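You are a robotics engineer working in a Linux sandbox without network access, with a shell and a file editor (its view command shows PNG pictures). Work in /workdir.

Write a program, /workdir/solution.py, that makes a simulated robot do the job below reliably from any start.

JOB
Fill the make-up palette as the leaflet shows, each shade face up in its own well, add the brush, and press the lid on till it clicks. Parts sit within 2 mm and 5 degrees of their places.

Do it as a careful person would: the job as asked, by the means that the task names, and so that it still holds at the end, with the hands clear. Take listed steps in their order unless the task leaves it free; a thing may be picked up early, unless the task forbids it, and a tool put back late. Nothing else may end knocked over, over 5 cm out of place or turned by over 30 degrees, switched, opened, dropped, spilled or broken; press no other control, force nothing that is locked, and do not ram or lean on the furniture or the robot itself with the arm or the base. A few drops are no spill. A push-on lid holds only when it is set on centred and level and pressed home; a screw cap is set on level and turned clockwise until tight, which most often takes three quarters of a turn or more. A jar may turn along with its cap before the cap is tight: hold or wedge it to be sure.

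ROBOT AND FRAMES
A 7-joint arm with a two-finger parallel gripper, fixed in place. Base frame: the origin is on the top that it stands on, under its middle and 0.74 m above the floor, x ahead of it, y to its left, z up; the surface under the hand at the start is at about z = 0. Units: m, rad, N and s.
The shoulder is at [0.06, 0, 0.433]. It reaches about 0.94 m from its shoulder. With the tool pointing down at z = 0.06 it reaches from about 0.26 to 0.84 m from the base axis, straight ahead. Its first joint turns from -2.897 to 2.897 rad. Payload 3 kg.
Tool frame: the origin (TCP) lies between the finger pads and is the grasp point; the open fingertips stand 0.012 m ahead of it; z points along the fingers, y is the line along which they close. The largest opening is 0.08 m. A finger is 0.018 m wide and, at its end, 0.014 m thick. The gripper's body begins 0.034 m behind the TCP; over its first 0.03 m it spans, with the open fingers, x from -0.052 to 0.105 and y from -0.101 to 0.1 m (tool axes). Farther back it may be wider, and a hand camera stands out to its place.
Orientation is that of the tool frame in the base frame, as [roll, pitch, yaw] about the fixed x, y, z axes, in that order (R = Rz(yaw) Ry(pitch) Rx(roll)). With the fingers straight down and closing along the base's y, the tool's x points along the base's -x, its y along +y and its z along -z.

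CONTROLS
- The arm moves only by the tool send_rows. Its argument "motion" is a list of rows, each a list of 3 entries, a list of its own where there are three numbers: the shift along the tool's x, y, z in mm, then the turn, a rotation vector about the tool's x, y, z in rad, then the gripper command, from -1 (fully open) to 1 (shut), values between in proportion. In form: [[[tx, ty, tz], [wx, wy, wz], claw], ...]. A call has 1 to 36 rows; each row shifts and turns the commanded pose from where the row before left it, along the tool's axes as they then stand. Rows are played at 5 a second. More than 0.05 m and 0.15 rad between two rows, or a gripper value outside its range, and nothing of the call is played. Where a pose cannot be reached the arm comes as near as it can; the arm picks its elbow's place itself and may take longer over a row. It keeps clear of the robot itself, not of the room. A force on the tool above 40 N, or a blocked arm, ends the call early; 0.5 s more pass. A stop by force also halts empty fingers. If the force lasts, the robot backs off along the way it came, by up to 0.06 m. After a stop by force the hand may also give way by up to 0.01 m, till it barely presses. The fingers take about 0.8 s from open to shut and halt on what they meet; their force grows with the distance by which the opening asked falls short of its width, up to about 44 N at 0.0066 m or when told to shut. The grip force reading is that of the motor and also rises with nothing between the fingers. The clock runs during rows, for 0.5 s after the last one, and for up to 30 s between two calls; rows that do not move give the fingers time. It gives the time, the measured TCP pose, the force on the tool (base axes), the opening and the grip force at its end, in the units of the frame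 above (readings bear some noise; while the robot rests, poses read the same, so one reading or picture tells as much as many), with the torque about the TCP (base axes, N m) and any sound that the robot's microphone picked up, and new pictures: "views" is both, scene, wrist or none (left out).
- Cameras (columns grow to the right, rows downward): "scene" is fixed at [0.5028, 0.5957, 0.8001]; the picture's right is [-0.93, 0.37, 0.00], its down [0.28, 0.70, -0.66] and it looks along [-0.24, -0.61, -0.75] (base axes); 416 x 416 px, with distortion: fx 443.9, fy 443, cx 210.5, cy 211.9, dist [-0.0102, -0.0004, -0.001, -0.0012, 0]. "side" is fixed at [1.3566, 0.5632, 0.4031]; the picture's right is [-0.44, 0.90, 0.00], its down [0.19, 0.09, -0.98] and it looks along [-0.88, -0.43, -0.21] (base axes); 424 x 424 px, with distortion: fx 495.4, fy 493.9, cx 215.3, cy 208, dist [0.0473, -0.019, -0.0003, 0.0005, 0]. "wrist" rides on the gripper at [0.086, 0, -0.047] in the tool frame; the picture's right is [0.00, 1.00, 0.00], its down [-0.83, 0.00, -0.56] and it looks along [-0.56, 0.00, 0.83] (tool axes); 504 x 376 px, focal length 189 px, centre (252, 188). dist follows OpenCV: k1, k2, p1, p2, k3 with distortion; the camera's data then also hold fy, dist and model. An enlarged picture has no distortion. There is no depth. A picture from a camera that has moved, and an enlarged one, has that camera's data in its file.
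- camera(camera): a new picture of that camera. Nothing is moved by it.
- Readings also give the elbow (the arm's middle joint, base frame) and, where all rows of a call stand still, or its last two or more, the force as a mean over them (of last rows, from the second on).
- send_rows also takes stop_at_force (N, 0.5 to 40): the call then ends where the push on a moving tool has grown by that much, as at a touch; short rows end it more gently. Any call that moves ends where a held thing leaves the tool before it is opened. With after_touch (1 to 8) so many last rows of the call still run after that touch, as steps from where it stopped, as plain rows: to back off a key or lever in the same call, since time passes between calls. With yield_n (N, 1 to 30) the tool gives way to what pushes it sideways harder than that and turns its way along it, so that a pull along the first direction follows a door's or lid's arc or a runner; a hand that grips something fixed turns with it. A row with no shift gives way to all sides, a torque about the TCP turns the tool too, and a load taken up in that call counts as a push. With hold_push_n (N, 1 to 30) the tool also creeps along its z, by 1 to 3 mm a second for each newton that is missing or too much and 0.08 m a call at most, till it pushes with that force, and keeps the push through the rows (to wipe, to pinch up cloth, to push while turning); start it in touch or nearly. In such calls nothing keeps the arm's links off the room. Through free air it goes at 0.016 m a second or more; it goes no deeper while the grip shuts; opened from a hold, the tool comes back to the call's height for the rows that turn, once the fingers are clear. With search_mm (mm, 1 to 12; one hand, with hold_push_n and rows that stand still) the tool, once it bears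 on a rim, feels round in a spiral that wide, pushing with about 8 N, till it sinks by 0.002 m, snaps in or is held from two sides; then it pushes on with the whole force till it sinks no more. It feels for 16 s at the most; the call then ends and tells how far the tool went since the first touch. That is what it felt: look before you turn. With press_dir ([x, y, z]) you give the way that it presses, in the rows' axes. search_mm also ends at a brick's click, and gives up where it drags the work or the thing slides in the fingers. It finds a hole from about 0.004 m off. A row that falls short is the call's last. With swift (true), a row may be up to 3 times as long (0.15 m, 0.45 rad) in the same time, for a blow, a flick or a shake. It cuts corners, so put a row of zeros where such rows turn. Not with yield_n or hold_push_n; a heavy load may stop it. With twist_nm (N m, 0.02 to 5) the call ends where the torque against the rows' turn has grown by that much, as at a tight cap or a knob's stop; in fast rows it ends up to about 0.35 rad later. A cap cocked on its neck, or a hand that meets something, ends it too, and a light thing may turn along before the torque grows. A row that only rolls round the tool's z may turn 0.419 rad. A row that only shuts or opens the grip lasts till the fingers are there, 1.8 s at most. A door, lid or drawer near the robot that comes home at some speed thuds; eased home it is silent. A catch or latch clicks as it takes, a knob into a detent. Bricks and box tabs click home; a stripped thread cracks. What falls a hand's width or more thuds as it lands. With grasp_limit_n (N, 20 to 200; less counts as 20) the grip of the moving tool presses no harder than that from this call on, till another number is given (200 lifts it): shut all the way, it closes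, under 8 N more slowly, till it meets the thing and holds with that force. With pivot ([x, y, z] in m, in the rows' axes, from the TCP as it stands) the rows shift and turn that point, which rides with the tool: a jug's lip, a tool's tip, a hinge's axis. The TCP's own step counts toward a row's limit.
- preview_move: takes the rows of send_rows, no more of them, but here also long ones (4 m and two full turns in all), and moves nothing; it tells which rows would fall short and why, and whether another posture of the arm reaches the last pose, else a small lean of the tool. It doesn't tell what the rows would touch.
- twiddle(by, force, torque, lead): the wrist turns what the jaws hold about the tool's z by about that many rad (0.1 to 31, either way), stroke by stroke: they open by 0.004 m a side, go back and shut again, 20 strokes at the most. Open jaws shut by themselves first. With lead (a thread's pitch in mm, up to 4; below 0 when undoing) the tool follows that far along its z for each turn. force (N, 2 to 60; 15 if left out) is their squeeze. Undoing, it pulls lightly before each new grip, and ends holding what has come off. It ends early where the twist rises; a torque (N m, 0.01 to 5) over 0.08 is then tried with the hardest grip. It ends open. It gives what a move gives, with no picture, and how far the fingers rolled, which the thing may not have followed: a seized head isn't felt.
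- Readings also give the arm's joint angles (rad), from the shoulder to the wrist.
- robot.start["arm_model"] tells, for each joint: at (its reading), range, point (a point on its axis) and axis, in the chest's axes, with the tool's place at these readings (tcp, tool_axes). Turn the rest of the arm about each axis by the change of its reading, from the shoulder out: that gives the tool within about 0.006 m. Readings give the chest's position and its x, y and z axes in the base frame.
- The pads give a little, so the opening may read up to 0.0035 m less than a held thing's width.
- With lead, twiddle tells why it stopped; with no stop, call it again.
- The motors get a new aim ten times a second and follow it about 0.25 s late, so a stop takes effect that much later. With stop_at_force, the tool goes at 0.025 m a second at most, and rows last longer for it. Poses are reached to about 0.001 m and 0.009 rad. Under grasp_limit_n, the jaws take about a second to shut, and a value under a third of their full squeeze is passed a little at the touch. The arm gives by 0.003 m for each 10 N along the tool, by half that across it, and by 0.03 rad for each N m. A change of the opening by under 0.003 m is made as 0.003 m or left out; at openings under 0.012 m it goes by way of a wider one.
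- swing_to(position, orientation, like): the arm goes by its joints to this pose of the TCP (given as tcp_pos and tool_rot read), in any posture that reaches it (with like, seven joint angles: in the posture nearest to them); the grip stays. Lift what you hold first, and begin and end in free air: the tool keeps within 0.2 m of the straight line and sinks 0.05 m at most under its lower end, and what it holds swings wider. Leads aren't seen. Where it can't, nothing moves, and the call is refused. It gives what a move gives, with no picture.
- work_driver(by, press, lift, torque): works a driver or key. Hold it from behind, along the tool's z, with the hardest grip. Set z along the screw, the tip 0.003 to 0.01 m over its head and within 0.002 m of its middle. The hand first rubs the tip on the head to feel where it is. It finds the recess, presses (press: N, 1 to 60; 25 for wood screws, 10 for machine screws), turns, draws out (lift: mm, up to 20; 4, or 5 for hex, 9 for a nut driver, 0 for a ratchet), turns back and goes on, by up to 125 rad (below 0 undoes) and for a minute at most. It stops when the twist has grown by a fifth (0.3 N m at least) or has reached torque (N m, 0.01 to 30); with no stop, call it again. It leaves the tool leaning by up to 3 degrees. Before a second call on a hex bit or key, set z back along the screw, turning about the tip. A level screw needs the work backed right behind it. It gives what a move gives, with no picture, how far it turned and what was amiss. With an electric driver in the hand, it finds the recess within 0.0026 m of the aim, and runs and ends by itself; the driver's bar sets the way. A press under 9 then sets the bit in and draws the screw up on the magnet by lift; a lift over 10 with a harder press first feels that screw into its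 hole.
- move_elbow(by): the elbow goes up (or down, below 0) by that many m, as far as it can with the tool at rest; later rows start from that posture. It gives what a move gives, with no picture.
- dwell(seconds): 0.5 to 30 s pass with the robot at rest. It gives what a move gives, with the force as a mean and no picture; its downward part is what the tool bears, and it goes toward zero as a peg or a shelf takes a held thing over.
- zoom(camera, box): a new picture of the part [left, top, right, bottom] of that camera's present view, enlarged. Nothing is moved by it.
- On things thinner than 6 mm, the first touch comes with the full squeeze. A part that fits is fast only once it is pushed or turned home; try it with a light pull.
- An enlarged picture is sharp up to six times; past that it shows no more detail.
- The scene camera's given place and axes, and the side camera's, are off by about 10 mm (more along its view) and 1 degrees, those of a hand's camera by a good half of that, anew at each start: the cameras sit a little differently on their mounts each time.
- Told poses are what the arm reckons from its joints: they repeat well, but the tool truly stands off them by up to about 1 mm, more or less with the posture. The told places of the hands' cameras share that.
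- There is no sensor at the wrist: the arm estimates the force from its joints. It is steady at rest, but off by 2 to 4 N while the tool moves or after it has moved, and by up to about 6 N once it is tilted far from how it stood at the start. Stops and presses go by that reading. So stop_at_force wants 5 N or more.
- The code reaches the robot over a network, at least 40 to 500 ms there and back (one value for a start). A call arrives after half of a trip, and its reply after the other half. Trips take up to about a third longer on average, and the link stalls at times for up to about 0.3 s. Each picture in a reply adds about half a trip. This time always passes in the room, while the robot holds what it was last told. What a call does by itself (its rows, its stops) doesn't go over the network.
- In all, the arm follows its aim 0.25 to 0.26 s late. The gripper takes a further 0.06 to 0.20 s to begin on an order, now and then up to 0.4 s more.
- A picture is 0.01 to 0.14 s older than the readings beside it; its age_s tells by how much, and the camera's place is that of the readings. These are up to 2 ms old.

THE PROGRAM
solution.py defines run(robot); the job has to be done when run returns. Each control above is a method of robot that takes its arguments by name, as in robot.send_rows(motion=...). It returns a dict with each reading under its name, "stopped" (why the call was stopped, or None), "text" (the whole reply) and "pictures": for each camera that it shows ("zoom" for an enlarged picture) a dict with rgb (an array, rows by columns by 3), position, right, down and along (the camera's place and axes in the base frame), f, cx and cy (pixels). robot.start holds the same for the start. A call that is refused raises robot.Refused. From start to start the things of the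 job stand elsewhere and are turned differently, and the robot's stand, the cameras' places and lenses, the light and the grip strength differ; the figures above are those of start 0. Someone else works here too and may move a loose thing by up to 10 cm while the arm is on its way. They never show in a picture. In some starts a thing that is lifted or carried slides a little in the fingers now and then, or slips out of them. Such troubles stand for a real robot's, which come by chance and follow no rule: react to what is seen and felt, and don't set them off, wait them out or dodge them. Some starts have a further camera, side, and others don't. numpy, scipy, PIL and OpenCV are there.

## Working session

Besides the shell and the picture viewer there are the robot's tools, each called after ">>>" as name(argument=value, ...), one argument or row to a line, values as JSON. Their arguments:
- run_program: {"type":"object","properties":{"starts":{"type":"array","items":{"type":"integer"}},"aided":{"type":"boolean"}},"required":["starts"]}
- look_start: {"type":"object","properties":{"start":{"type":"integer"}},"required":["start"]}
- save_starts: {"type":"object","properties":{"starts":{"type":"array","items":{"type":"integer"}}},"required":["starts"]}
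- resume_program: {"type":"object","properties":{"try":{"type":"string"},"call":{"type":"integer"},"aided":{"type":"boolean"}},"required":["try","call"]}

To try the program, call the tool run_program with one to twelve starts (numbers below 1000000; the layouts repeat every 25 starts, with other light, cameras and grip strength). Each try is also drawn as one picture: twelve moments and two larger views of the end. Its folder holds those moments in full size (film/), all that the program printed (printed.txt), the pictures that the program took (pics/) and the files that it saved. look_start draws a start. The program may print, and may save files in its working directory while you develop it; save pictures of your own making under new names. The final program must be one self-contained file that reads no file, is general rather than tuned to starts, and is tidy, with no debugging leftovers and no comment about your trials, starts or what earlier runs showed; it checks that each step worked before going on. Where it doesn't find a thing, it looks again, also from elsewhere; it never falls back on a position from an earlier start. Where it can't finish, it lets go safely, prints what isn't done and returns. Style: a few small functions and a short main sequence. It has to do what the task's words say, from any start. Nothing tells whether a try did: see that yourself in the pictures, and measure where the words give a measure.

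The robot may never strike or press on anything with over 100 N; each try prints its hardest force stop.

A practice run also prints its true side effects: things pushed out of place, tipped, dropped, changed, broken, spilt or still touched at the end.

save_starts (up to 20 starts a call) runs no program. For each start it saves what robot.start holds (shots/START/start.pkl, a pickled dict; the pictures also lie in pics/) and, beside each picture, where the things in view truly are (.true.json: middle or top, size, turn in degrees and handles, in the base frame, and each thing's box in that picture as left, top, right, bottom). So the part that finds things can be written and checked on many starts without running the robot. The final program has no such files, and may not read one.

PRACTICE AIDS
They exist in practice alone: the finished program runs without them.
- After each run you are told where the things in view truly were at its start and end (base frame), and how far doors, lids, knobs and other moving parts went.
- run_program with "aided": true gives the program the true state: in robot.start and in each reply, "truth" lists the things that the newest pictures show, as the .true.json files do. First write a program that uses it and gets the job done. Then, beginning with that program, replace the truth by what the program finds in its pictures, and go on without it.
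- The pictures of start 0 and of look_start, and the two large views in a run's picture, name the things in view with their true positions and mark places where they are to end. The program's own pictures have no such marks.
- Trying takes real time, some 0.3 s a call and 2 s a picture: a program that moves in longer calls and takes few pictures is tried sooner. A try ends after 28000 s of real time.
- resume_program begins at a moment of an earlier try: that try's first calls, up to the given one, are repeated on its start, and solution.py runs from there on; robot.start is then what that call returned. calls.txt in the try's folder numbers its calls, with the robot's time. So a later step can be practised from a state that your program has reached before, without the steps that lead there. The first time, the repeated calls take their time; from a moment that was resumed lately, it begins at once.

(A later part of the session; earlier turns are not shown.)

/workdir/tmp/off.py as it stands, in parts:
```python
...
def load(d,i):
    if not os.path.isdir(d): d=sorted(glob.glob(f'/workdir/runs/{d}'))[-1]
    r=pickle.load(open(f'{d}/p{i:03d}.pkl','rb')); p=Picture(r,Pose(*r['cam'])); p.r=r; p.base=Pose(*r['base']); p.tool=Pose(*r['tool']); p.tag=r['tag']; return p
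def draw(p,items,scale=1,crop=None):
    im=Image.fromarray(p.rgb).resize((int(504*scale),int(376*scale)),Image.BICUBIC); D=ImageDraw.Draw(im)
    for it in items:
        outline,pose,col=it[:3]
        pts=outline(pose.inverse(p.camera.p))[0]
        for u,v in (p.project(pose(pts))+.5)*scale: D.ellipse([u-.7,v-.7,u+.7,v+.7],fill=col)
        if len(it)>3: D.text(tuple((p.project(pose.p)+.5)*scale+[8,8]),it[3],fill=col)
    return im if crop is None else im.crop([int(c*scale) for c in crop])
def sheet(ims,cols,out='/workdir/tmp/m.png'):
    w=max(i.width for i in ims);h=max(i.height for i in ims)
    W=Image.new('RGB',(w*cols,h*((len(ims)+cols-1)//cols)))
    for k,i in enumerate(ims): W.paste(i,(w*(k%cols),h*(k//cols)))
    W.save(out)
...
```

```bash
cd /workdir; f() { grep -v "visit\|      q \|shade" runs/017_start$1/log.txt | cut -c1-170; }; echo START1; f 1 | awk '/== brush/{p=1} p' | grep -v "seated\|confirm"; echo START4;  f 4 | awk '/== lid/{p=1} p' | head -30
```

```text
START1
== brush None
  plan brush cost 0.6505 slant 0.0 hold [0.0, 0.0, 10.0] lean 0.0001 open 0.026 free 4.0
  [pic 72] brush t 421.8 cpu 44.3
   pregrasp [-0.8748, -0.7446, -0.0] [-0.0, -0.0, -0.0107] 0.7001
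   at grip [-0.0322, 0.1802, -0.9003] [-0.0016, -0.0, -0.0011] [-0.6, -0.5, 0.4]
   shut 0.0107 24.9 0.012 [-1.1, -0.5, -0.3] [0.0926, -0.1086, 0.2002]
  [pic 73] brush t 434.3 cpu 44.4
   wells [0.0645, 0.8932, 0.4682] [0.0, 0.0, -0.0037] 0.7007
   in hand [1.3945, 0.1091, 2.6473] [0.0016, 1.299, 0.0] 0.7693 [np.float64(0.3), np.float64(0.63), np.float64(0.77), np.float64(0.5)]
      hold [0.9349, 0.1003, 12.0088] slide 2.567
TROUBLE brush there was no way to its place
== brush brush
  [pic 74] brush t 434.3 cpu 45.6
   in hand [0.3012, 0.0444, -0.1492] [-0.0866, -0.0913, 0.002] 0.8601 [np.float64(0.78), np.float64(0.43), np.float64(0.78), np.float64(0.54)]
      hold [0.9626, 0.1296, 12.0379] slide 0.0604
   down [-0.2765, 0.1759, -0.5257] 1.2107 [0.2, 0.3, -0.3]
   opened 0.0247 [0.2, 0.4, -0.2]
  [pic 75] brush t 447.4 cpu 46.6
  inspect brush [-0.2621, -0.0898, 0.0247] -> [-0.2637, -0.0892, 0.0229] 2.1401 0.636
  [pic 76] brush t 451.8 cpu 46.9
     2nd [-0.2626, -0.0889, 0.0248] 9.0371 0.7106
FOUND brush [-0.2626, -0.0889, 0.024] 0.0001 29.497
== brush None
  plan brush cost 0.6419 slant 0.0 hold [0.0, 0.0, 10.0] lean 0.0001 open 0.026 free 4.0
  [pic 77] brush t 457.3 cpu 47.9
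   pregrasp [-0.0354, -0.103, -0.0] [0.0, 0.0, 0.0013] 0.6034
   at grip [-0.3935, 0.2696, -0.002] [-0.0016, -0.004, 0.0043] [-0.7, 0.9, 0.6]
   shut 0.0107 24.4 0.012 [-0.7, 0.8, 0.8] [-0.3943, 0.2699, 0.198]
  [pic 78] brush t 464.8 cpu 48.0
   in hand [-0.0219, -0.1515, 0.3086] [-0.0562, 0.0055, 0.0] 0.8714 [np.float64(0.79), np.float64(0.76), np.float64(0.35), np.float64(0.87)]
      hold [-0.3571, -0.1228, 10.2011] slide 0.2464
   down [0.2544, -0.1639, 0.1879] 0.0565 [0.1, -0.2, 1.6]
   opened 0.0247 [-0.8, 0.3, 0.1]
  [pic 79] brush t 474.3 cpu 49.1
  inspect brush [-0.2616, -0.0902, 0.0242] -> [-0.2607, -0.0908, 0.0239] 1.7892 0.3211
  [pic 80] brush t 478.6 cpu 49.5
     2nd [-0.2624, -0.0892, 0.0242] 2.061 0.7718
FOUND brush [-0.2624, -0.0892, 0.024] 0.0001 29.4121
== brush None
  plan brush cost 0.6419 slant 0.0 hold [0.0, 0.0, 10.0] lean 0.0001 open 0.026 free 4.0
  [pic 81] brush t 484.1 cpu 50.4
   pregrasp [0.0727, -0.0221, -0.0] [-0.0, -0.0, -0.0101] 0.634
   at grip [0.3197, -0.3179, -1.0001] [-0.0036, 0.004, 0.0051] [-0.5, -0.7, -0.4]
   shut 0.0107 24.7 0.012 [-0.7, -0.3, 0.3] [0.1884, -0.2746, 0.2006]
  [pic 82] brush t 491.6 cpu 50.5
   in hand [0.0948, 0.0411, 1.2854] [0.0027, 0.6932, 0.0] 0.8973 [np.float64(0.82), np.float64(0.81), np.float64(0.81), np.float64(0.57)]
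      hold [0.6129, 0.0409, 10.1392] slide 0.967
   down [-0.2238, 0.1782, -0.5166] 0.6932 [-1.5, -0.8, 0.1]
   opened 0.0247 [-1.3, -0.7, -0.4]
  [pic 83] brush t 501.2 cpu 51.6
  inspect brush [-0.262, -0.0897, 0.0242] -> [-0.2645, -0.0903, 0.0214] 10.1419 0.0
  [pic 84] brush t 505.6 cpu 52.0
     2nd [-0.2629, -0.0888, 0.0243] 6.2402 0.7637
FOUND brush [-0.2629, -0.0888, 0.024] 0.0001 29.6234
== brush None
  plan brush cost 0.642 slant 0.0 hold [0.0, 0.0, 10.0] lean 0.0001 open 0.026 free 4.0
  [pic 85] brush t 511.1 cpu 52.9
   pregrasp [-0.1237, -0.1033, -0.0] [0.0, -0.0, -0.0082] 0.661
   at grip [0.6358, -0.0939, -0.2979] [-0.0016, -0.003, 0.0015] [-1.2, -0.1, -0.5]
   shut 0.0107 23.6 0.012 [-1.2, -0.1, -0.6] [0.5489, -0.1429, -0.3981]
  [pic 86] brush t 518.5 cpu 53.0
   in hand [-0.1046, -0.2523, 0.0324] [-0.191, -0.0867, -0.0] 0.8845 [np.float64(0.8), np.float64(0.25), np.float64(0.57), np.float64(0.84)]
      hold [0.5925, -0.2028, 9.6778] slide 0.2185
   down [-0.5628, -0.2211, -0.282] 0.2097 [0.0, 0.5, 1.2]
   opened 0.0247 [0.1, -0.1, -0.3]
  [pic 87] brush t 528.1 cpu 54.2
  inspect brush [-0.2624, -0.0902, 0.0238] -> [-0.2641, -0.0885, 0.0221] 1.1356 0.3516
  [pic 88] brush t 532.4 cpu 54.5
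     2nd [-0.2625, -0.0896, 0.025] 12.9683 0.6881
FOUND brush [-0.2625, -0.0896, 0.024] 0.0001 30.0999
== brush None
  plan brush cost 0.642 slant 0.0 hold [0.0, 0.0, 10.0] lean 0.0001 open 0.026 free 4.0
  [pic 89] brush t 538.1 cpu 55.4
   pregrasp [-0.1069, 0.0051, -0.0] [-0.0, -0.0, -0.0145] 0.641
   at grip [0.6995, 0.2225, -0.6996] [-0.0046, -0.002, -0.0025] [-1.0, -0.4, -0.1]
   shut 0.0107 24.7 0.012 [-1.0, -0.4, 0.0] [0.6504, 0.3098, -0.6008]
  [pic 90] brush t 545.4 cpu 55.4
   in hand [-0.1973, -0.51, 0.343] [-0.0655, 0.7269, 0.0] 0.9388 [np.float64(0.86), np.float64(0.53), np.float64(0.85), np.float64(0.86)]
      hold [0.7151, -0.4447, 9.4698] slide 0.4624
   down [-0.5776, 0.1497, -0.4867] 0.7299 [-1.1, -0.1, -1.1]
   opened 0.0237 [-1.0, 0.0, -0.9]
  [pic 91] brush t 554.6 cpu 56.6
  inspect brush [-0.2624, -0.0899, 0.0242] -> [-0.264, -0.0896, 0.023] 2.1721 0.5993
  [pic 92] brush t 558.9 cpu 56.9
     2nd [-0.2629, -0.0892, 0.0243] 0.5949 0.7709
FOUND brush [-0.2629, -0.0892, 0.024] 0.0001 29.5637
== brush None
  plan brush cost 0.6419 slant 0.0 hold [0.0, 0.0, 10.0] lean 0.0001 open 0.026 free 4.0
  [pic 93] brush t 564.4 cpu 57.8
   pregrasp [0.1235, 0.1911, -0.0] [-0.0, -0.0, -0.0058] 0.6419
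   at grip [-0.5233, -0.0414, 0.1023] [-0.0056, 0.004, -0.0028] [-0.8, 0.2, 0.5]
   shut 0.0107 25.0 0.012 [-0.8, 0.1, 0.5] [-0.4359, 0.0071, 0.1017]
  [pic 94] brush t 571.9 cpu 57.9
   in hand [-0.3386, -0.467, 0.0497] [0.0051, 1.0106, 0.0] 0.8822 [np.float64(0.8), np.float64(0.35), np.float64(0.8), np.float64(0.75)]
      hold [-0.5467, -0.4026, 9.9799] slide 0.4212
   down [0.0503, -0.0163, 0.1328] 1.0106 [0.5, 0.8, -0.4]
   opened 0.0237 [-0.2, 0.9, -0.1]
  [pic 95] brush t 581.2 cpu 59.0
  inspect brush [-0.2618, -0.0901, 0.0251] -> [-0.2621, -0.0929, 0.0224] 1.5179 0.3745
  [pic 96] brush t 585.5 cpu 59.3
     2nd [-0.2623, -0.0904, 0.0248] 0.8813 0.7253
FOUND brush [-0.2623, -0.0904, 0.024] 0.0001 29.5086
== brush None
  plan brush cost 0.6419 slant 0.0 hold [0.0, 0.0, 10.0] lean 0.0001 open 0.026 free 4.0
  [pic 97] brush t 591.0 cpu 60.2
   pregrasp [0.0127, 0.02, -0.0] [-0.0, -0.0, -0.005] 0.6612
   at grip [-0.5188, 0.4986, 0.0961] [-0.0036, -0.004, 0.0034] [-0.8, -1.2, -0.4]
   shut 0.0107 25.5 0.012 [-1.1, -1.3, -0.5] [-0.5624, 0.5896, -0.1044]
  [pic 98] brush t 598.3 cpu 60.3
   in hand [-0.0923, -0.1893, 0.2319] [-0.1279, -0.3502, -0.0] 0.9197 [np.float64(0.84), np.float64(0.29), np.float64(0.81), np.float64(0.74)]
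      hold [-0.5159, -0.1502, 10.2112] slide 0.2022
   down [-0.1967, -0.4199, -0.2668] 0.3728 [-0.3, -0.6, 0.0]
   opened 0.0237 [-0.3, -0.6, 0.1]
  [pic 99] brush t 608.0 cpu 61.5
  inspect brush [-0.262, -0.0904, 0.0241] -> [-0.2614, -0.0917, 0.0225] 1.7201 0.3401
  [pic 100] brush t 612.4 cpu 61.8
     2nd [-0.2622, -0.0896, 0.0246] 1.0546 0.7609
FOUND brush [-0.2622, -0.0896, 0.024] 0.0001 29.6885
== brush None
  plan brush cost 0.642 slant 0.0 hold [0.0, 0.0, 10.0] lean 0.0001 open 0.026 free 4.0
  [pic 101] brush t 617.9 cpu 62.7
   pregrasp [0.1003, -0.2322, -0.0] [0.0, -0.0, -0.0062] 0.6608
   at grip [-0.1561, -0.0284, 0.4988] [0.0036, -0.007, -0.0036] [-0.2, 0.3, -0.3]
   shut 0.0107 24.8 0.012 [-0.2, 0.4, -0.3] [-0.2435, -0.077, 0.498]
  [pic 102] brush t 625.2 cpu 62.8
   in hand [0.2657, -0.2636, -0.1778] [-0.1434, 0.5955, 0.0] 0.8683 [np.float64(0.79), np.float64(0.26), np.float64(0.79), np.float64(0.74)]
      hold [-0.211, -0.2162, 10.4915] slide 0.2305
   down [-0.1664, 0.6896, 0.7126] 0.6125 [-2.6, 0.2, 5.1]
   opened 0.0247 [-1.0, -0.1, 0.7]
  [pic 103] brush t 635.2 cpu 64.0
  inspect brush [-0.2619, -0.0893, 0.0253] -> [-0.2649, -0.0895, 0.0209] 3.4901 0.0
  [pic 104] brush t 639.7 cpu 64.3
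     2nd [-0.2625, -0.0886, 0.025] 14.2671 0.6668
FOUND brush [-0.2625, -0.0886, 0.024] 0.0001 29.4686
== brush None
  plan brush cost 0.6419 slant 0.0 hold [0.0, 0.0, 10.0] lean 0.0001 open 0.026 free 4.0
  [pic 105] brush t 645.2 cpu 65.3
   pregrasp [0.0707, 0.0118, -0.0] [-0.0, -0.0, -0.0143] 0.7043
   at grip [0.6707, 0.8497, -0.401] [-0.0004, 0.001, -0.0017] [-0.4, -0.2, -0.2]
   shut 0.0107 24.2 0.012 [-0.7, -0.5, -0.5] [0.732, 0.3112, -0.5053]
  [pic 106] brush t 652.5 cpu 65.3
   in hand [-0.827, -0.3802, -0.0094] [-0.25, 0.3924, 0.0] 0.9131 [np.float64(0.83), np.float64(0.3), np.float64(0.53), np.float64(0.69)]
      hold [0.4859, -0.3322, 9.1979] slide 0.5228
   down [0.0796, 0.5383, -0.5065] 0.4653 [-1.4, -1.1, 1.5]
   opened 0.0247 [-0.5, -0.7, -0.7]
  [pic 107] brush t 662.1 cpu 66.5
  inspect brush [-0.2618, -0.0895, 0.0239] -> [-0.2639, -0.0903, 0.0223] 2.451 0.0
  [pic 108] brush t 666.4 cpu 66.9
     2nd [-0.2622, -0.0895, 0.0243] 0.9009 0.716
FOUND brush [-0.2622, -0.0895, 0.024] 0.0001 29.7659
== brush None
  plan brush cost 0.642 slant 0.0 hold [0.0, 0.0, 10.0] lean 0.0001 open 0.026 free 4.0
  [pic 109] brush t 672.1 cpu 67.8
   pregrasp [-0.2888, 0.007, -0.0] [-0.0, -0.0, -0.0073] 0.66
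   at grip [0.3425, 0.5682, -0.7019] [-0.0046, -0.002, -0.0019] [-1.2, -0.4, 0.1]
   shut 0.0107 24.8 0.012 [-1.2, -0.4, 0.2] [0.3425, 0.5682, -0.7019]
  [pic 110] brush t 679.4 cpu 67.9
   in hand [-0.2807, -0.3948, -0.3422] [-0.2169, 0.3714, 0.0] 0.9095 [np.float64(0.83), np.float64(0.33), np.float64(0.76), np.float64(0.54)]
      hold [0.183, -0.3484, 8.8961] slide 0.51
   down [-0.1906, 0.1008, 0.0196] 0.4301 [-0.2, 0.1, 1.6]
   opened 0.0247 [-0.6, 0.1, 0.4]
  [pic 111] brush t 690.6 cpu 69.1
  inspect brush [-0.262, -0.09, 0.0244] -> [-0.264, -0.0896, 0.0213] 3.1337 0.0
  [pic 112] brush t 694.9 cpu 69.5
     2nd [-0.262, -0.089, 0.0243] 3.6441 0.7938
FOUND brush [-0.262, -0.089, 0.024] 0.0001 29.2028
== brush None
  plan brush cost 0.6419 slant 0.0 hold [0.0, 0.0, 10.0] lean 0.0001 open 0.026 free 4.0
  [pic 113] brush t 700.4 cpu 70.4
   pregrasp [0.0387, 0.2171, -0.0] [-0.0, -0.0, -0.0082] 0.6634
   at grip [0.4388, 0.2681, 0.5982] [-0.0036, 0.002, -0.0031] [-1.8, 0.0, -0.6]
   shut 0.0107 26.5 0.012 [-1.7, -0.1, -0.5] [0.3913, 0.3563, 0.6979]
  [pic 114] brush t 707.7 cpu 70.5
   in hand [-0.1685, 0.0536, -0.0005] [-0.1015, 0.5298, 0.0] 0.8869 [np.float64(0.81), np.float64(0.8), np.float64(0.57), np.float64(0.78)]
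      hold [0.4189, 0.0412, 10.5339] slide 0.0959
   down [-0.0916, -0.0189, -0.2619] 0.5394 [-0.4, 0.2, 0.6]
   opened 0.0244 [-0.4, -0.1, 0.3]
  [pic 115] brush t 717.1 cpu 71.6
  inspect brush [-0.2619, -0.09, 0.0243] -> [-0.2647, -0.0904, 0.0215] 11.782 0.0
  [pic 116] brush t 721.4 cpu 71.9
     2nd [-0.2629, -0.0888, 0.0238] 4.1799 0.6817
FOUND brush [-0.2629, -0.0888, 0.024] 0.0001 29.956
== brush None
  plan brush cost 0.642 slant 0.0 hold [0.0, 0.0, 10.0] lean 0.0001 open 0.026 free 4.0
  [pic 117] brush t 726.9 cpu 72.8
   pregrasp [0.5366, -0.6697, -0.0] [0.0, -0.0, 0.0166] 0.5681
   at grip [0.0993, 0.213, 0.2003] [0.0016, -0.0, 0.0029] [-0.1, -0.3, 0.3]
   shut 0.0107 24.4 0.012 [-0.2, -0.1, 0.7] [0.1508, 0.1276, 0.0002]
  [pic 118] brush t 737.4 cpu 72.9
   wells [0.0814, 1.1505, 0.472] [0.0, 0.0, -0.0055] 0.6908
   in hand [0.3908, -0.069, -0.1396] [0.0692, 0.637, 0.0] 0.8853 [np.float64(0.81), np.float64(0.17), np.float64(0.53), np.float64(0.4)]
      hold [0.1498, -0.0568, 10.2676] slide 0.1142
      ! stopped in row 3: the force on the tool changed by as much as was asked; the commanded pose now lies on the row's line, as far along as the tool got None
   in [-0.0893, 0.8103, 4.0317] [-0.7, -0.7, 0.3] depth 2.7003
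TROUBLE brush it did not go into its place
  [pic 119] brush t 744.3 cpu 74.1
   in hand [-0.2444, 0.2145, -0.3793] [-0.0875, -0.5372, 0.0003] 0.8876 [np.float64(0.81), np.float64(0.58), np.float64(0.41), np.float64(0.32)]
      hold [0.0019, 0.1307, 9.8671] slide 0.4305
      ! stopped in row 4: the force on the tool changed by as much as was asked; the commanded pose now lies on the row's line, as far along as the tool got None
   down [-0.7081, -0.1051, 0.8336] 0.1014 [0.6, 0.1, 0.3]
   opened 0.0247 [0.6, 0.0, 0.1]
  [pic 120] brush t 757.5 cpu 75.2
  inspect brush [-0.2625, -0.0902, 0.0249] -> [-0.2632, -0.0907, 0.0228] 1.6388 0.2541
  [pic 121] brush t 761.9 cpu 75.5
     2nd [-0.2627, -0.089, 0.0244] 2.8981 0.7321
FOUND brush [-0.2627, -0.089, 0.024] 0.0001 29.6756
== brush None
  plan brush cost 0.642 slant 0.0 hold [0.0, 0.0, 10.0] lean 0.0001 open 0.026 free 4.0
  [pic 122] brush t 767.4 cpu 76.5
   pregrasp [0.4613, -0.6561, -0.0] [0.0, -0.0, 0.0179] 0.5687
   at grip [0.5538, 0.2017, 0.0003] [0.0016, 0.0, -0.0025] [-0.8, 0.0, -0.8]
   shut 0.0107 24.8 0.012 [-0.8, 0.0, -0.8] [0.6399, 0.2525, 0.0004]
  [pic 123] brush t 774.7 cpu 76.5
   in hand [0.5437, -0.3654, 0.3366] [-0.1833, 1.3658, 0.0] 0.8575 [np.float64(0.78), np.float64(0.12), np.float64(0.58), np.float64(0.72)]
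      hold [0.7592, -0.3314, 10.5268] slide 0.5958
   down [0.2173, -0.1259, -0.6788] 1.3781 [-0.5, 0.0, 0.3]
   opened 0.0247 [-0.6, -0.1, 0.5]
  [pic 124] brush t 784.2 cpu 77.7
  inspect brush [-0.2616, -0.0901, 0.0247] -> [-0.2626, -0.0871, 0.024] 1.5357 0.3398
  [pic 125] brush t 788.6 cpu 78.1
     2nd [-0.262, -0.0897, 0.0246] 1.5373 0.7266
FOUND brush [-0.262, -0.0897, 0.024] 0.0001 29.5908
== brush None
  plan brush cost 0.6419 slant 0.0 hold [0.0, 0.0, 10.0] lean 0.0001 open 0.026 free 4.0
  [pic 126] brush t 794.1 cpu 79.0
   pregrasp [0.1297, 0.1256, -0.0] [-0.0, -0.0, -0.0062] 0.6699
   at grip [0.0211, -0.148, -0.4003] [0.0016, 0.003, 0.0051] [-0.8, 0.5, -0.2]
   shut 0.0107 25.1 0.012 [-0.7, 0.4, -1.0] [-0.0144, -0.2847, -0.4002]
  [pic 127] brush t 804.7 cpu 79.1
   wells [0.0394, 0.9931, 0.4808] [0.0, 0.0, -0.0057] 0.6943
   in hand [0.053, -0.1929, 0.324] [0.0707, 1.0481, 0.0] 0.8619 [np.float64(0.78), np.float64(0.28), np.float64(0.53), np.float64(0.44)]
      hold [0.1458, -0.1606, 9.855] slide 0.3053
   in [-0.6508, 0.4111, -0.1566] [-0.5, -0.3, 0.2] depth 2.0996
   opened 0.0177 [-0.5, -0.3, 0.3]
  [pic 128] brush t 812.7 cpu 80.2
  [pic 129] check t 815.1 cpu 80.4
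   wells [0.1017, 0.6741, -0.5137] [0.0, 0.0, -0.0005] 0.6849
== lid None
  plan lid cost 0.0222 slant 0.0 hold [0.0, 0.0, 9.0] lean 0.8943 open 0.036 free 5.0
  [pic 130] lid t 820.8 cpu 81.1
   pregrasp [-1.2217, -0.318, 0.0] [-0.0, -0.0, -0.0023] 0.5692
   at grip [0.6065, -0.1132, 0.6348] [0.0081, -0.0018, 0.0012] [-1.2, 0.1, -0.6]
   shut 0.0208 36.1 0.022 [-2.1, 0.8, 3.1] [0.4117, -0.1628, 0.7325]
  [pic 131] lid t 830.1 cpu 81.2
   wells [-0.1673, 0.4357, 0.2978] [0.0, 0.0, -0.0071] 0.708
   in hand [0.3704, -2.2243, 0.1736] [-0.9772, -1.0288, -0.0] 0.8386 [np.float64(0.76), np.float64(0.69), np.float64(0.08), np.float64(0.44)]
      hold [0.7787, -2.1721, 9.9266] slide 1.9426
      ! stopped in row 5: the force on the tool changed by as much as was asked; the commanded pose now lies on the row's line, as far along as the tool got None
   in [-0.0502, -0.5177, 5.2275] [-1.1, 1.3, -0.1] depth 6.0
TROUBLE lid it did not go into its place
== lid lid
  [pic 132] lid t 837.9 cpu 82.2
   wells [-0.279, 0.552, 0.2209] [0.0, 0.0, -0.0055] 0.7128
   in hand [2.2158, -1.4108, 0.097] [-1.2925, -1.1868, -0.003] 0.8764 [np.float64(0.8), np.float64(0.71), np.float64(0.06), np.float64(0.79)]
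      hold [1.6777, -3.5824, 10.9005] slide 1.707
      ! stopped in row 6: the force on the tool changed by as much as was asked; the commanded pose now lies on the row's line, as far along as the tool got None
   in [-0.4429, 0.663, 2.2229] [-0.9, -1.0, 0.1] depth 6.0
   pressed 12 [-2.0613, -3.1884, 66.3] [-3.3, -2.2, 10.8] 
   pressed 22 [-2.1615, -2.9884, 66.1] [-5.5, 0.4, 19.1] 
START4
== lid None
  plan lid cost 0.0175 slant 0.0 hold [0.0, 0.0, 9.0] lean 1.1115 open 0.036 free 5.0
  [pic 90] lid t 679.6 cpu 55.8
   pregrasp [2.2348, -0.3525, 0.0] [0.0, -0.0, -0.0013] 0.6701
   at grip [-0.0693, -0.1767, 0.1327] [0.001, -0.0024, 0.0006] [2.0, 0.0, 0.3]
   shut 0.0207 42.7 0.022 [1.9, -1.2, 0.1] [-0.0648, 0.1067, 0.3327]
  [pic 91] lid t 691.6 cpu 55.9
   wells [1.1642, -0.668, 0.8232] [-0.0, 0.0, -0.0016] 0.6786
   in hand [0.0765, -0.1392, -0.2359] [-0.2187, 0.6579, 0.0] 0.7215 [np.float64(0.64), np.float64(0.64), np.float64(0.64), np.float64(0.64)]
      hold [-0.132, -0.1168, 9.002] slide 0.1864
      ! stopped in row 7: the force on the tool changed by as much as was asked; the commanded pose now lies on the row's line, as far along as the tool got None
   in [0.3703, 0.0618, 1.4674] [1.0, 0.1, -2.5] depth 5.8667
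   pressed 12 [1.2198, -0.5893, 64.4] [-2.1, 2.2, 11.6] 
      ! None snap
   pressed 22 [0.7186, -0.4952, 63.4] [-4.5, 5.1, 18.6] snap
   opened 0.0267 [0.9, -0.1, -0.2]
  [pic 92] lid t 708.4 cpu 56.8
   confirm 0.7307
   seated lid [0.027, 0.2826, 0.0289] 0.8987
  [pic 93] lid t 711.2 cpu 56.9
  inspect lid [0.0, 0.0, 0.054] -> [-0.0005, -0.0002, 0.0545] 0.6151 0.0
  [pic 94] lid t 717.0 cpu 57.7
     2nd [0.0002, 0.0008, 0.0531] 0.9558 0.0
  [pic 95] lid t 721.5 cpu 59.0
  [pic 96] lid t 724.0 cpu 59.4
TROUBLE lid it does not sit in its place
== lid None
  [pic 97] lid t 728.4 cpu 59.8
   untwist [-0.251, -0.532, -1.459, 2.831, -1.004, 0.646, -1.134] 731.3
        -> [-1.328, -0.134, -0.171, 2.909, -0.08, 0.372, -1.766] 734.5 None
```

```bash
cd /workdir; for s in 0 1 2 4; do echo "## $s"; grep "^==\|^   in \[\|hold \[.*slide\|TROUBLE\| ! " runs/017_start$s/log.txt | cut -c1-100 | awk '/^==/{n=$2} /slide/{h=$NF} /^   in/{print n, "slide", h, $0} /TROUBLE| ! /{print}' | uniq; done
```

```text
## 0
white slide 0.5054    in [-0.1828, -0.6494, 0.2822] [1.4, -0.8, -0.2] depth 3.2021
gold slide 0.543    in [-0.4243, -0.2846, 0.278] [3.3, -1.6, -0.3] depth 3.3999
orange slide 0.1774    in [-0.4641, 0.2443, 1.6] [3.3, -0.6, 1.9] depth 2.882
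TROUBLE orange it did not go into its place
orange slide 0.5643    in [-0.8749, 0.0562, -0.4627] [1.2, 1.0, -0.5] depth 2.779
pink slide 0.6377    in [-0.3533, -0.0745, 0.4103] [2.1, -2.6, -0.8] depth 2.3001
TROUBLE purple it was no longer where it had been seen
purple slide 0.9328    in [-0.1483, 0.2145, 0.8] [3.8, -1.0, 3.4] depth 1.7494
brown slide 0.0784    in [0.139, 0.0512, 0.8094] [4.2, 0.7, 1.9] depth 1.6078
teal slide 0.78    in [-0.4562, 0.2047, -0.2] [0.8, -1.3, -0.4] depth 2.1774
      ! stopped in row 4: the force on the tool changed by as much as was asked; the commanded pose 
blue slide 0.3362    in [-0.7372, -0.2024, 2.4108] [4.1, -0.1, -0.9] depth 2.9181
TROUBLE blue it did not go into its place
blue slide 0.5945    in [0.1003, 0.6821, 0.8286] [1.9, 1.0, -1.3] depth 3.0881
      ! stopped in row 3: the force on the tool changed by as much as was asked; the commanded pose 
black slide 0.8722    in [-0.2717, 1.103, 1.0795] [2.6, -0.6, -1.3] depth 1.4135
berry slide 0.996    in [0.1984, 0.1682, 0.6455] [1.6, 1.1, -0.6] depth 2.3683
peach slide 0.8661    in [0.0321, 0.4889, 0.8974] [1.1, 0.2, -2.6] depth 3.2597
brush slide 0.3354    in [0.4964, 0.304, 0.403] [2.1, -1.3, 0.8] depth 2.5002
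      ! stopped in row 7: the force on the tool changed by as much as was asked; the commanded pose 
lid slide 0.0958    in [0.2256, 0.0433, 1.9402] [1.5, -0.6, -3.9] depth 6.0
      ! None snap
## 1
white slide 0.7327    in [0.5276, 0.2332, -0.2] [0.1, -0.3, -0.2] depth 2.5522
gold slide 0.5443    in [-0.3594, 0.0073, 0.1] [-0.3, 0.6, 0.0] depth 3.4577
orange slide 0.3967    in [-0.5831, 0.9185, 1.5763] [-0.3, 0.8, 3.3] depth 2.8012
TROUBLE orange it did not go into its place
orange slide 0.382    in [-0.4308, -0.0478, 0.3261] [0.6, 0.9, -0.3] depth 2.3825
pink slide 0.8054    in [-0.1718, -0.1185, 0.5245] [0.1, -0.5, -0.6] depth 2.5206
purple slide 0.3986    in [-0.1783, 0.5293, 0.3297] [-0.8, 0.3, -0.2] depth 2.8036
brown slide 0.4719    in [-0.5386, 0.1485, -0.1] [0.4, 1.2, 0.9] depth 1.3546
teal slide 0.2073    in [0.3072, 0.309, -0.3] [-0.7, -0.1, 0.5] depth 2.8333
blue slide 0.4205    in [0.5732, 0.3396, 0.0] [0.2, 0.2, -0.1] depth 2.3178
black slide 0.631    in [-0.8066, -0.544, -0.4753] [-0.4, 0.1, 0.3] depth 2.6011
berry slide 0.8856    in [0.1264, -0.3629, -0.4135] [-0.9, 0.5, -0.6] depth 2.7183
peach slide 0.4642    in [-0.1548, -0.7674, 0.2292] [-1.2, -0.2, -0.9] depth 2.6996
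TROUBLE brush there was no way to its place
      ! stopped in row 3: the force on the tool changed by as much as was asked; the commanded pose 
brush slide 0.1142    in [-0.0893, 0.8103, 4.0317] [-0.7, -0.7, 0.3] depth 2.7003
TROUBLE brush it did not go into its place
      ! stopped in row 4: the force on the tool changed by as much as was asked; the commanded pose 
brush slide 0.3053    in [-0.6508, 0.4111, -0.1566] [-0.5, -0.3, 0.2] depth 2.0996
      ! stopped in row 5: the force on the tool changed by as much as was asked; the commanded pose 
lid slide 1.9426    in [-0.0502, -0.5177, 5.2275] [-1.1, 1.3, -0.1] depth 6.0
TROUBLE lid it did not go into its place
      ! stopped in row 6: the force on the tool changed by as much as was asked; the commanded pose 
lid slide 1.707    in [-0.4429, 0.663, 2.2229] [-0.9, -1.0, 0.1] depth 6.0
## 2
      ! stopped in row 4: the force on the tool passed its limit at 40 N (the readings are from afte
white slide 0.6068    in [-0.0626, -0.0392, 0.0351] [-0.4, -0.7, 1.6] depth 3.4999
gold slide 0.5587    in [-0.0633, -0.4015, -0.3] [-0.9, -1.6, 0.2] depth 2.4734
TROUBLE orange the grip was out of reach
orange slide 0.5121    in [0.3342, 0.3431, 0.6393] [-0.2, -0.4, 0.3] depth 1.7234
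pink slide 0.8705    in [0.577, 0.0595, 0.1931] [-1.0, -0.2, 0.0] depth 3.0977
purple slide 0.466    in [0.4573, -0.232, 0.1] [-1.0, -1.0, 0.2] depth 3.0414
      ! stopped in row 3: the force on the tool changed by as much as was asked; the commanded pose 
brown slide 1.044    in [0.3856, -0.1686, 1.4455] [-0.5, -0.6, -0.1] depth 0.9799
TROUBLE teal the grip was out of reach
teal slide 0.712    in [-0.8042, 0.0303, 0.3097] [-0.6, 0.5, -0.4] depth 1.5738
blue slide 0.8697    in [-0.2095, 0.1555, 0.155] [-1.1, -0.5, -0.3] depth 3.1007
black slide 1.113    in [-0.3329, -0.439, 0.5207] [-1.5, -1.0, 3.2] depth 0.1534
TROUBLE black it does not sit in its place
TROUBLE black the hand met something on its way down
TROUBLE black no grip is free
## 4
white slide 0.8846    in [0.5322, -0.4707, -0.4] [-0.1, -0.6, -1.4] depth 3.1182
gold slide 0.9193    in [-0.782, -0.0563, 0.3075] [0.6, -1.5, -0.7] depth 3.8972
orange slide 0.192    in [0.0083, -0.0503, 0.0585] [-0.2, -0.6, 0.4] depth 4.9285
pink slide 0.6112    in [-0.1815, -0.0989, 0.0] [0.6, 0.1, -0.6] depth 3.0602
purple slide 1.0401    in [0.6489, 0.3435, 0.3] [0.6, -0.5, -1.0] depth 2.1566
brown slide 0.7708    in [-0.4975, -0.0386, -0.5563] [0.2, 0.0, 0.1] depth 2.1002
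teal slide 0.7146    in [-0.1856, 0.5673, -0.1] [0.8, 0.2, -1.0] depth 2.245
blue slide 1.215    in [0.1095, -0.2994, 0.6] [0.8, -0.8, 1.7] depth 2.1419
black slide 0.3017    in [0.565, -0.1408, -0.5] [0.5, -0.8, 0.0] depth 2.7137
berry slide 0.9036    in [-0.2302, -0.1114, -0.5888] [2.9, 1.5, -1.3] depth 3.1167
peach slide 0.3136    in [-0.7015, 0.3106, 0.0156] [4.7, -1.1, 0.8] depth 2.8007
brush slide 0.162    in [0.0536, 0.0585, 0.1] [0.5, -0.9, 0.1] depth 2.2641
      ! stopped in row 7: the force on the tool changed by as much as was asked; the commanded pose 
lid slide 0.1864    in [0.3703, 0.0618, 1.4674] [1.0, 0.1, -2.5] depth 5.8667
      ! None snap
TROUBLE lid it does not sit in its place
```

```bash
cd /workdir; grep -n -B12 -A8 "40 N" runs/017_start2/log.txt | cut -c1-200; awk '/== orange/{p=1} /== pink/{p=0} p' runs/017_start2/log.txt | cut -c1-170 | head -60;  awk '/== black/{p=1} p' runs/017_start2/log.txt | cut -c1-170 | head -75
```

```text
1:      ! stopped in row 4: the force on the tool passed its limit at 40 N (the readings are from after the stop); the commanded pose is now the measured one None
2-  [pic 1]  t 2.2 cpu 0.3
3-spot 0.3776000142097473 [0.266, 0.207, 0.032] -1.5708
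4-   visit [0.0107, -0.0008, 0.2189] ok
5-      q [0.798, -0.199, 0.035, 2.934, -0.33, 0.649, -0.456]
6-  [pic 2]  t 7.4 cpu 1.6
7-   visit [-0.0106, 0.0646, 0.2073] ok
8-      q [0.85, -0.065, -0.182, 2.887, -0.026, 0.319, -2.625]
9-  [pic 3]  t 11.8 cpu 1.7
== orange None
  plan orange cost 0.3668 slant 0.0 hold [0.0, 0.0, 11.0] lean 0.0 open 0.044 free 4.3
   visit [-0.1099, -0.1521, 0.0713] no
TROUBLE orange the grip was out of reach
== orange None
  plan orange cost 0.412 slant 0.0 hold [4.0, 0.0, 11.0] lean 0.0 open 0.044 free 4.3
   visit [-0.1085, -0.1558, 0.0713] no
TROUBLE orange the grip was out of reach
== orange None
  plan orange cost 0.4232 slant 0.0 hold [-4.0, 0.0, 11.0] lean 0.0 open 0.044 free 4.3
   visit [-0.1085, -0.1558, 0.0713] no
TROUBLE orange the grip was out of reach
== orange None
  plan orange cost 0.5422 slant 0.0 hold [0.0, 0.0, 11.0] lean 0.0 open 0.044 free 4.3
   visit [-0.1099, -0.1521, 0.0713] no
TROUBLE orange the grip was out of reach
== orange None
  plan orange cost 0.9278 slant 20.0 hold [-4.0, 0.0, 12.0] lean 20.0 open 0.044 free 3.5899
   visit [-0.1094, -0.1712, 0.0696] no
TROUBLE orange the grip was out of reach
== orange None
  plan orange cost 0.9846 slant 20.0 hold [-4.0, 0.0, 12.0] lean 20.0 open 0.044 free 3.5899
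   visit [-0.1105, -0.133, 0.0696] no
TROUBLE orange the grip was out of reach
== orange None
  plan orange cost 1.1232 slant 20.0 hold [4.0, 0.0, 12.0] lean 20.0 open 0.044 free 3.5899
   visit [-0.1094, -0.1712, 0.0696] no
TROUBLE orange the grip was out of reach
== orange None
  plan orange cost 1.1611 slant 10.0 hold [4.0, 0.0, 12.0] lean 10.0 open 0.037 free 3.0426
   visit [-0.1173, -0.1658, 0.0706] ok
      q [1.969, 0.536, -0.22, 2.754, 0.721, -0.033, -1.593]
  [pic 46] orange t 239.5 cpu 41.6
   pregrasp [0.1342, 0.0696, -0.0] [-0.0, 0.0, 0.0] 0.9733
   at grip [-0.1528, 0.7468, 0.1538] [0.0007, -0.0005, 0.0051] [-0.4, -1.4, -0.2]
   shut 0.0282 31.0 0.03 [-0.5, -1.2, -0.1] [-0.1528, 0.7468, 0.1538]
   visit [-0.0029, 0.044, 0.0769] ok
      q [1.447, 0.557, -0.421, 2.7, 0.995, 0.155, -1.504]
  [pic 47] orange t 249.5 cpu 41.7
   wells [-0.3571, 0.0805, -0.1581] [-0.0, -0.0, -0.0005] 0.6943
   in hand [-0.2561, 0.3273, 0.8467] [-0.2353, 0.2107, -0.0415] 0.974 [np.float64(0.89), np.float64(0.5), np.float64(0.34), np.float64(0.49)]
      hold [3.9794, 0.2803, 12.6449] slide 0.5121
   in [0.3342, 0.3431, 0.6393] [-0.2, -0.4, 0.3] depth 1.7234
   opened 0.0355 [-0.9, -1.8, 1.0]
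  [pic 48] orange t 256.4 cpu 41.9
   confirm 0.9873
   shade orange [0.5521, -0.5561, -0.6728] -0.4903
   seated orange [-0.0701, -0.4474, 0.1361] 0.3248
   seated orange [-0.0701, -0.4474, 0.1361] 0.3248
== black None
  plan black cost 1.2325 slant 25.0 hold [4.0, 0.0, 12.0] lean 31.107 open 0.044 free 3.1869
   visit [-0.4115, 0.0703, 0.0705] ok
      q [1.408, 1.347, -0.424, 0.853, 0.225, 1.499, -0.445]
  [pic 64] black t 377.0 cpu 52.1
   pregrasp [0.0071, -0.0906, -0.0] [0.0, -0.0, -0.0] 0.9724
   at grip [-0.5595, 0.5168, -0.2903] [0.0025, -0.0001, 0.0068] [0.3, -1.1, -0.1]
   shut 0.0288 30.9 0.03 [0.3, -1.1, -0.1] [-0.5078, 0.5173, -0.3759]
   visit [0.0039, -0.0424, 0.0782] ok
      q [0.415, 0.449, 0.386, 2.787, 1.372, 0.265, -3.217]
  [pic 65] black t 388.0 cpu 52.2
   wells [0.4193, -0.5743, 0.2066] [-0.0, 0.0, -0.0013] 0.6318
   in hand [-1.4432, 0.7362, -0.2221] [-0.3338, -0.3983, 0.1557] 0.8773 [np.float64(0.8), np.float64(0.38), np.float64(0.54), np.float64(0.42)]
      hold [2.9207, 0.68, 10.7968] slide 1.113
   in [-0.3329, -0.439, 0.5207] [-1.5, -1.0, 3.2] depth 0.1534
   opened 0.0346 [-1.3, -0.7, 0.3]
  [pic 66] black t 394.6 cpu 52.4
   confirm 0.9053
   shade white [-0.0828, 0.0566, -1.4584] -1.1581
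   seated black [-0.0797, -1.991, 2.731] 9.8632
   visit [-0.0183, -0.0559, 0.0931] ok
      q [1.854, 0.447, -0.52, 2.904, 0.466, 0.11, -1.037]
  [pic 67] black t 398.0 cpu 52.5
  inspect white [0.003, -0.044, 0.0323] -> [0.0039, -0.0461, 0.0352] 10.8553 0.9789
   visit [0.0113, -0.0263, 0.0972] ok
      q [0.51, 0.333, 0.253, 2.84, 0.831, 0.326, -3.044]
  [pic 68] black t 402.3 cpu 53.1
     2nd [0.0036, -0.0461, 0.0356] 10.9373 0.9634
   shade white [-0.0792, 0.0567, -1.4137] -1.1199
   bottom? 0.5716 0.8544 0.6843
FOUND black [0.0036, -0.0461, 0.0356] 10.9373 89.8103
   seated black [0.256, -1.5368, 3.2561] 10.9373
TROUBLE black it does not sit in its place
== black None
  plan black cost 1.3934 slant 15.0 hold [-4.0, 0.0, 12.0] lean 5.998 open 0.044 free 4.0059
   visit [0.0082, -0.0461, 0.1025] ok
      q [0.227, 0.583, 0.737, 3.035, 0.71, -0.578, -3.267]
  [pic 69] black t 408.8 cpu 55.3
   pregrasp [0.0896, 0.0329, 0.0] [-0.0, 0.0, -0.0] 0.994
   at grip [-1.0967, 0.9925, 16.7169] [0.0078, 0.0108, -0.0037] [-2.0, -0.6, -0.2]
   visit [-0.062, 0.0125, 0.22] ok
      q [1.428, -0.155, -0.618, 2.911, -0.251, 0.367, -2.424]
   untwist [1.428, -0.155, -0.618, 2.911, -0.251, 0.367, -2.424] 416.1
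        -> [1.023, -0.134, -0.161, 2.915, -0.054, 0.356, -2.562] 417.6 None
   visit [-0.0177, -0.058, 0.0963] ok
      q [1.468, 0.356, -0.454, 2.897, -0.625, 0.134, -0.265]
  [pic 70] black t 421.5 cpu 55.4
  inspect white [0.0036, -0.0461, 0.0356] -> [0.0039, -0.0463, 0.0352] 10.8648 0.9779
   visit [0.0114, -0.0265, 0.0971] ok
      q [-0.208, 0.459, 0.656, 2.899, -0.23, 0.208, -2.288]
  [pic 71] black t 425.8 cpu 56.0
     2nd [0.0038, -0.0462, 0.0355] 10.9112 0.9824
   shade white [-0.0726, 0.0559, -1.3472] -1.1249
   bottom? 0.5533 0.8707 0.6931
FOUND black [0.0038, -0.0462, 0.0355] 10.9112 90.2156
TROUBLE black the hand met something on its way down
== black None
TROUBLE black no grip is free
== black None
TROUBLE black no grip is free
== black None
TROUBLE black no grip is free
== black None
TROUBLE black no grip is free
== black None
TROUBLE black no grip is free
== black None
TROUBLE black no grip is free
== black None
TROUBLE black no grip is free
== black None
TROUBLE black no grip is free
== black None
TROUBLE black no grip is free
== black None
```

```bash
cd /workdir; cat > tmp/l1.py <<'E'
exec(open('/workdir/tmp/off.py').read())
ims=[]
for run,i in (('017_start1',130),('017_start1',131),('017_start1',132),('017_start4',91)):
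    p=load(run,i); ims.append(draw(p,[],1.5))
sheet(ims,2)
E
python3 tmp/l1.py
```

```text
(no output)
```

View /workdir/tmp/m.png

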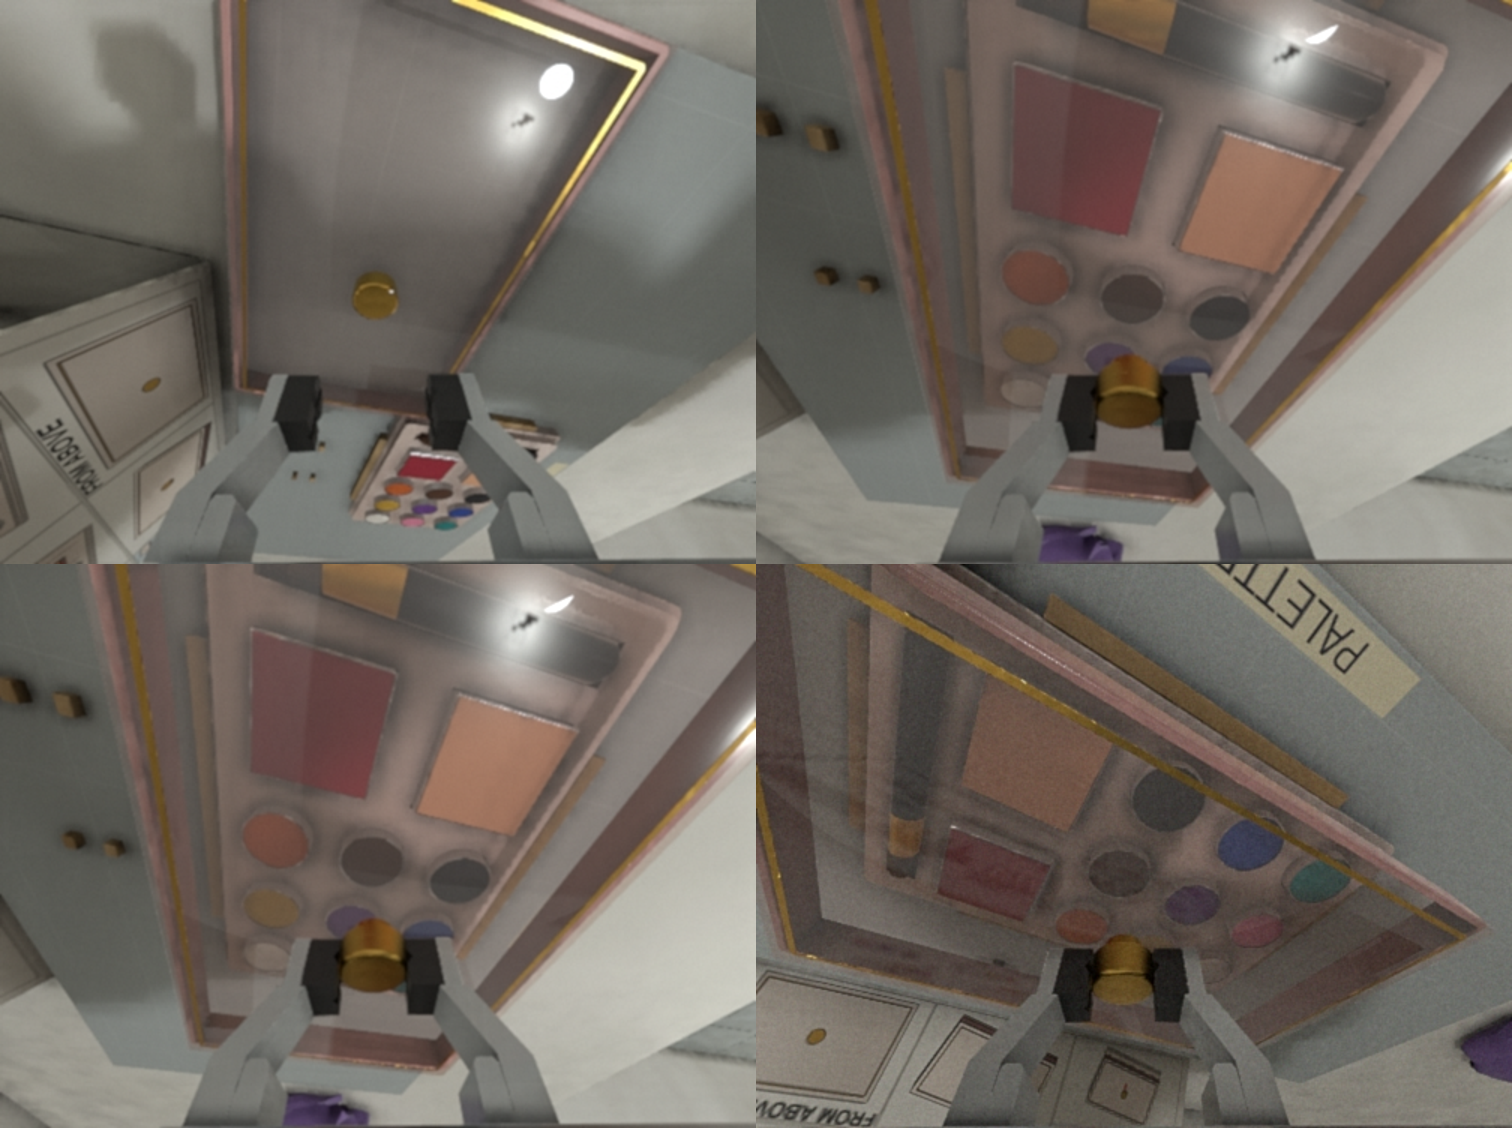

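```bash
cd /workdir; python3 - <<'E'
import pickle,numpy as np
for i in range(25):
    s=pickle.load(open(f'shots/{i}/start.pkl','rb')); print(i,s['tcp_pos'],s['tool_rot'],np.round(s['joint angles'],2))
r=pickle.load(open('runs/017_start2/p001.pkl','rb')); print(r['tool'],r['joints'])
E
head -5 runs/017_start2/calls.txt; ls runs/017_start2/film | head -20
```

```text
0 [0.3798, -0.4031, 0.3004] [3.141, 0.0, -3.14] [-0.86  0.09 -0.04  2.33  0.    0.73 -0.91]
1 [0.2379, -0.3645, 0.2807] [3.142, 0.0, 3.141] [-1.12 -0.16 -0.    2.7   0.    0.6  -1.12]
2 [0.4308, 0.3574, 0.3416] [3.141, 0.0, -3.141] [0.76 0.02 0.   2.3  0.   0.83 0.77]
3 [0.4618, 0.1492, 0.269] [3.142, 0.0, -3.141] [ 0.33 -0.06  0.02  2.63  0.    0.57  0.35]
4 [0.3455, -0.3773, 0.3269] [-3.14, 0.002, 3.14] [-0.92 -0.07 -0.01  2.45  0.    0.76 -0.92]
5 [0.4772, -0.0862, 0.29] [-3.142, 0.0, 3.14] [ 0.41 -0.15 -0.63  2.62 -0.15  0.64 -0.09]
6 [0.3698, -0.2375, 0.2653] [3.141, 0.0, -3.14] [-0.64 -0.16 -0.02  2.75 -0.01  0.55 -0.65]
7 [0.3566, -0.3292, 0.3052] [3.142, 0.0, 3.142] [-0.81 -0.11 -0.03  2.56 -0.    0.69 -0.83]
8 [0.3115, 0.2576, 0.3563] [-3.141, 0.0, -3.14] [ 0.75 -0.48  0.05  2.76  0.03  0.86  0.77]
9 [0.2884, -0.2986, 0.3585] [3.142, 0.0, -3.14] [-0.91 -0.43 -0.01  2.71 -0.01  0.86 -0.92]
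10 [0.4393, 0.177, 0.3509] [-3.141, 0.0, -3.14] [ 0.41 -0.28  0.03  2.6   0.01  0.82  0.43]
11 [-0.0059, 0.4552, 0.3597] [3.141, 0.0, 3.141] [ 0.95 -0.23  0.76  2.45  0.21  0.87  1.56]
12 [0.0196, 0.3811, 0.2933] [3.138, 0.002, -3.14] [ 1.09 -0.31  0.63  2.75  0.29  0.66  1.46]
13 [0.5561, 0.0646, 0.2578] [3.141, 0.0, -3.14] [0.13 0.14 0.   2.4  0.   0.6  0.13]
14 [0.3887, -0.2906, 0.2932] [-3.142, 0.0, 3.142] [-0.69 -0.1  -0.04  2.58 -0.    0.65 -0.72]
15 [0.3884, 0.2944, 0.3524] [-3.14, -0.002, 3.141] [ 0.69 -0.21  0.04  2.52  0.01  0.83  0.72]
16 [0.1743, -0.3993, 0.3501] [3.14, 0.0, -3.135] [-1.29 -0.28 -0.01  2.61 -0.    0.82 -1.3 ]
17 [0.4834, 0.0367, 0.2696] [-3.141, -0.002, 3.141] [ 0.01 -0.07  0.07  2.64  0.01  0.58  0.08]
18 [0.0683, 0.4392, 0.3444] [3.142, 0.0, 3.14] [ 1.09 -0.22  0.46  2.54  0.14  0.81  1.45]
19 [0.153, 0.477, 0.3168] [3.142, 0.0, -3.142] [ 1.36 -0.02  0.02  2.42  0.    0.74  1.38]
20 [0.2265, -0.391, 0.349] [-3.141, 0.0, -3.142] [-1.16 -0.25 -0.    2.58  0.    0.81 -1.17]
21 [0.362, -0.2939, 0.3065] [3.141, 0.0, -3.141] [-0.76 -0.18 -0.01  2.63 -0.    0.68 -0.77]
22 [0.2329, -0.4207, 0.3244] [-3.141, 0.0, -3.14] [-1.18 -0.12  0.    2.51 -0.    0.75 -1.18]
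23 [0.5358, -0.0233, 0.2648] [3.14, 0.0, 3.14] [-0.39  0.07  0.34  2.47 -0.04  0.6  -0.02]
24 [0.6291, 0.2351, 0.2819] [-3.142, 0.0, -3.141] [ 0.37  0.38  0.02  1.96 -0.01  0.8   0.4 ]
(array([0.4514, 0.2906, 0.3774]), array([[-0.99843114, -0.00386271, -0.05585993],
       [-0.00159016,  0.99917135, -0.04067052],
       [ 0.05597074, -0.04051789, -0.99760993]])) [0.689, -0.079, -0.051, 2.295, -0.003, 0.995, 0.637]
1 0.9 s send_rows
2 2.2 s send_rows
3 2.2 s camera
4 3.7 s preview_move
5 7.4 s send_rows
00_0s.png
01_29s.png
02_54s.png
03_82s.png
04_110s.png
05_131s.png
06_164s.png
07_200s.png
08_249s.png
09_311s.png
10_365s.png
11_457s.png
```

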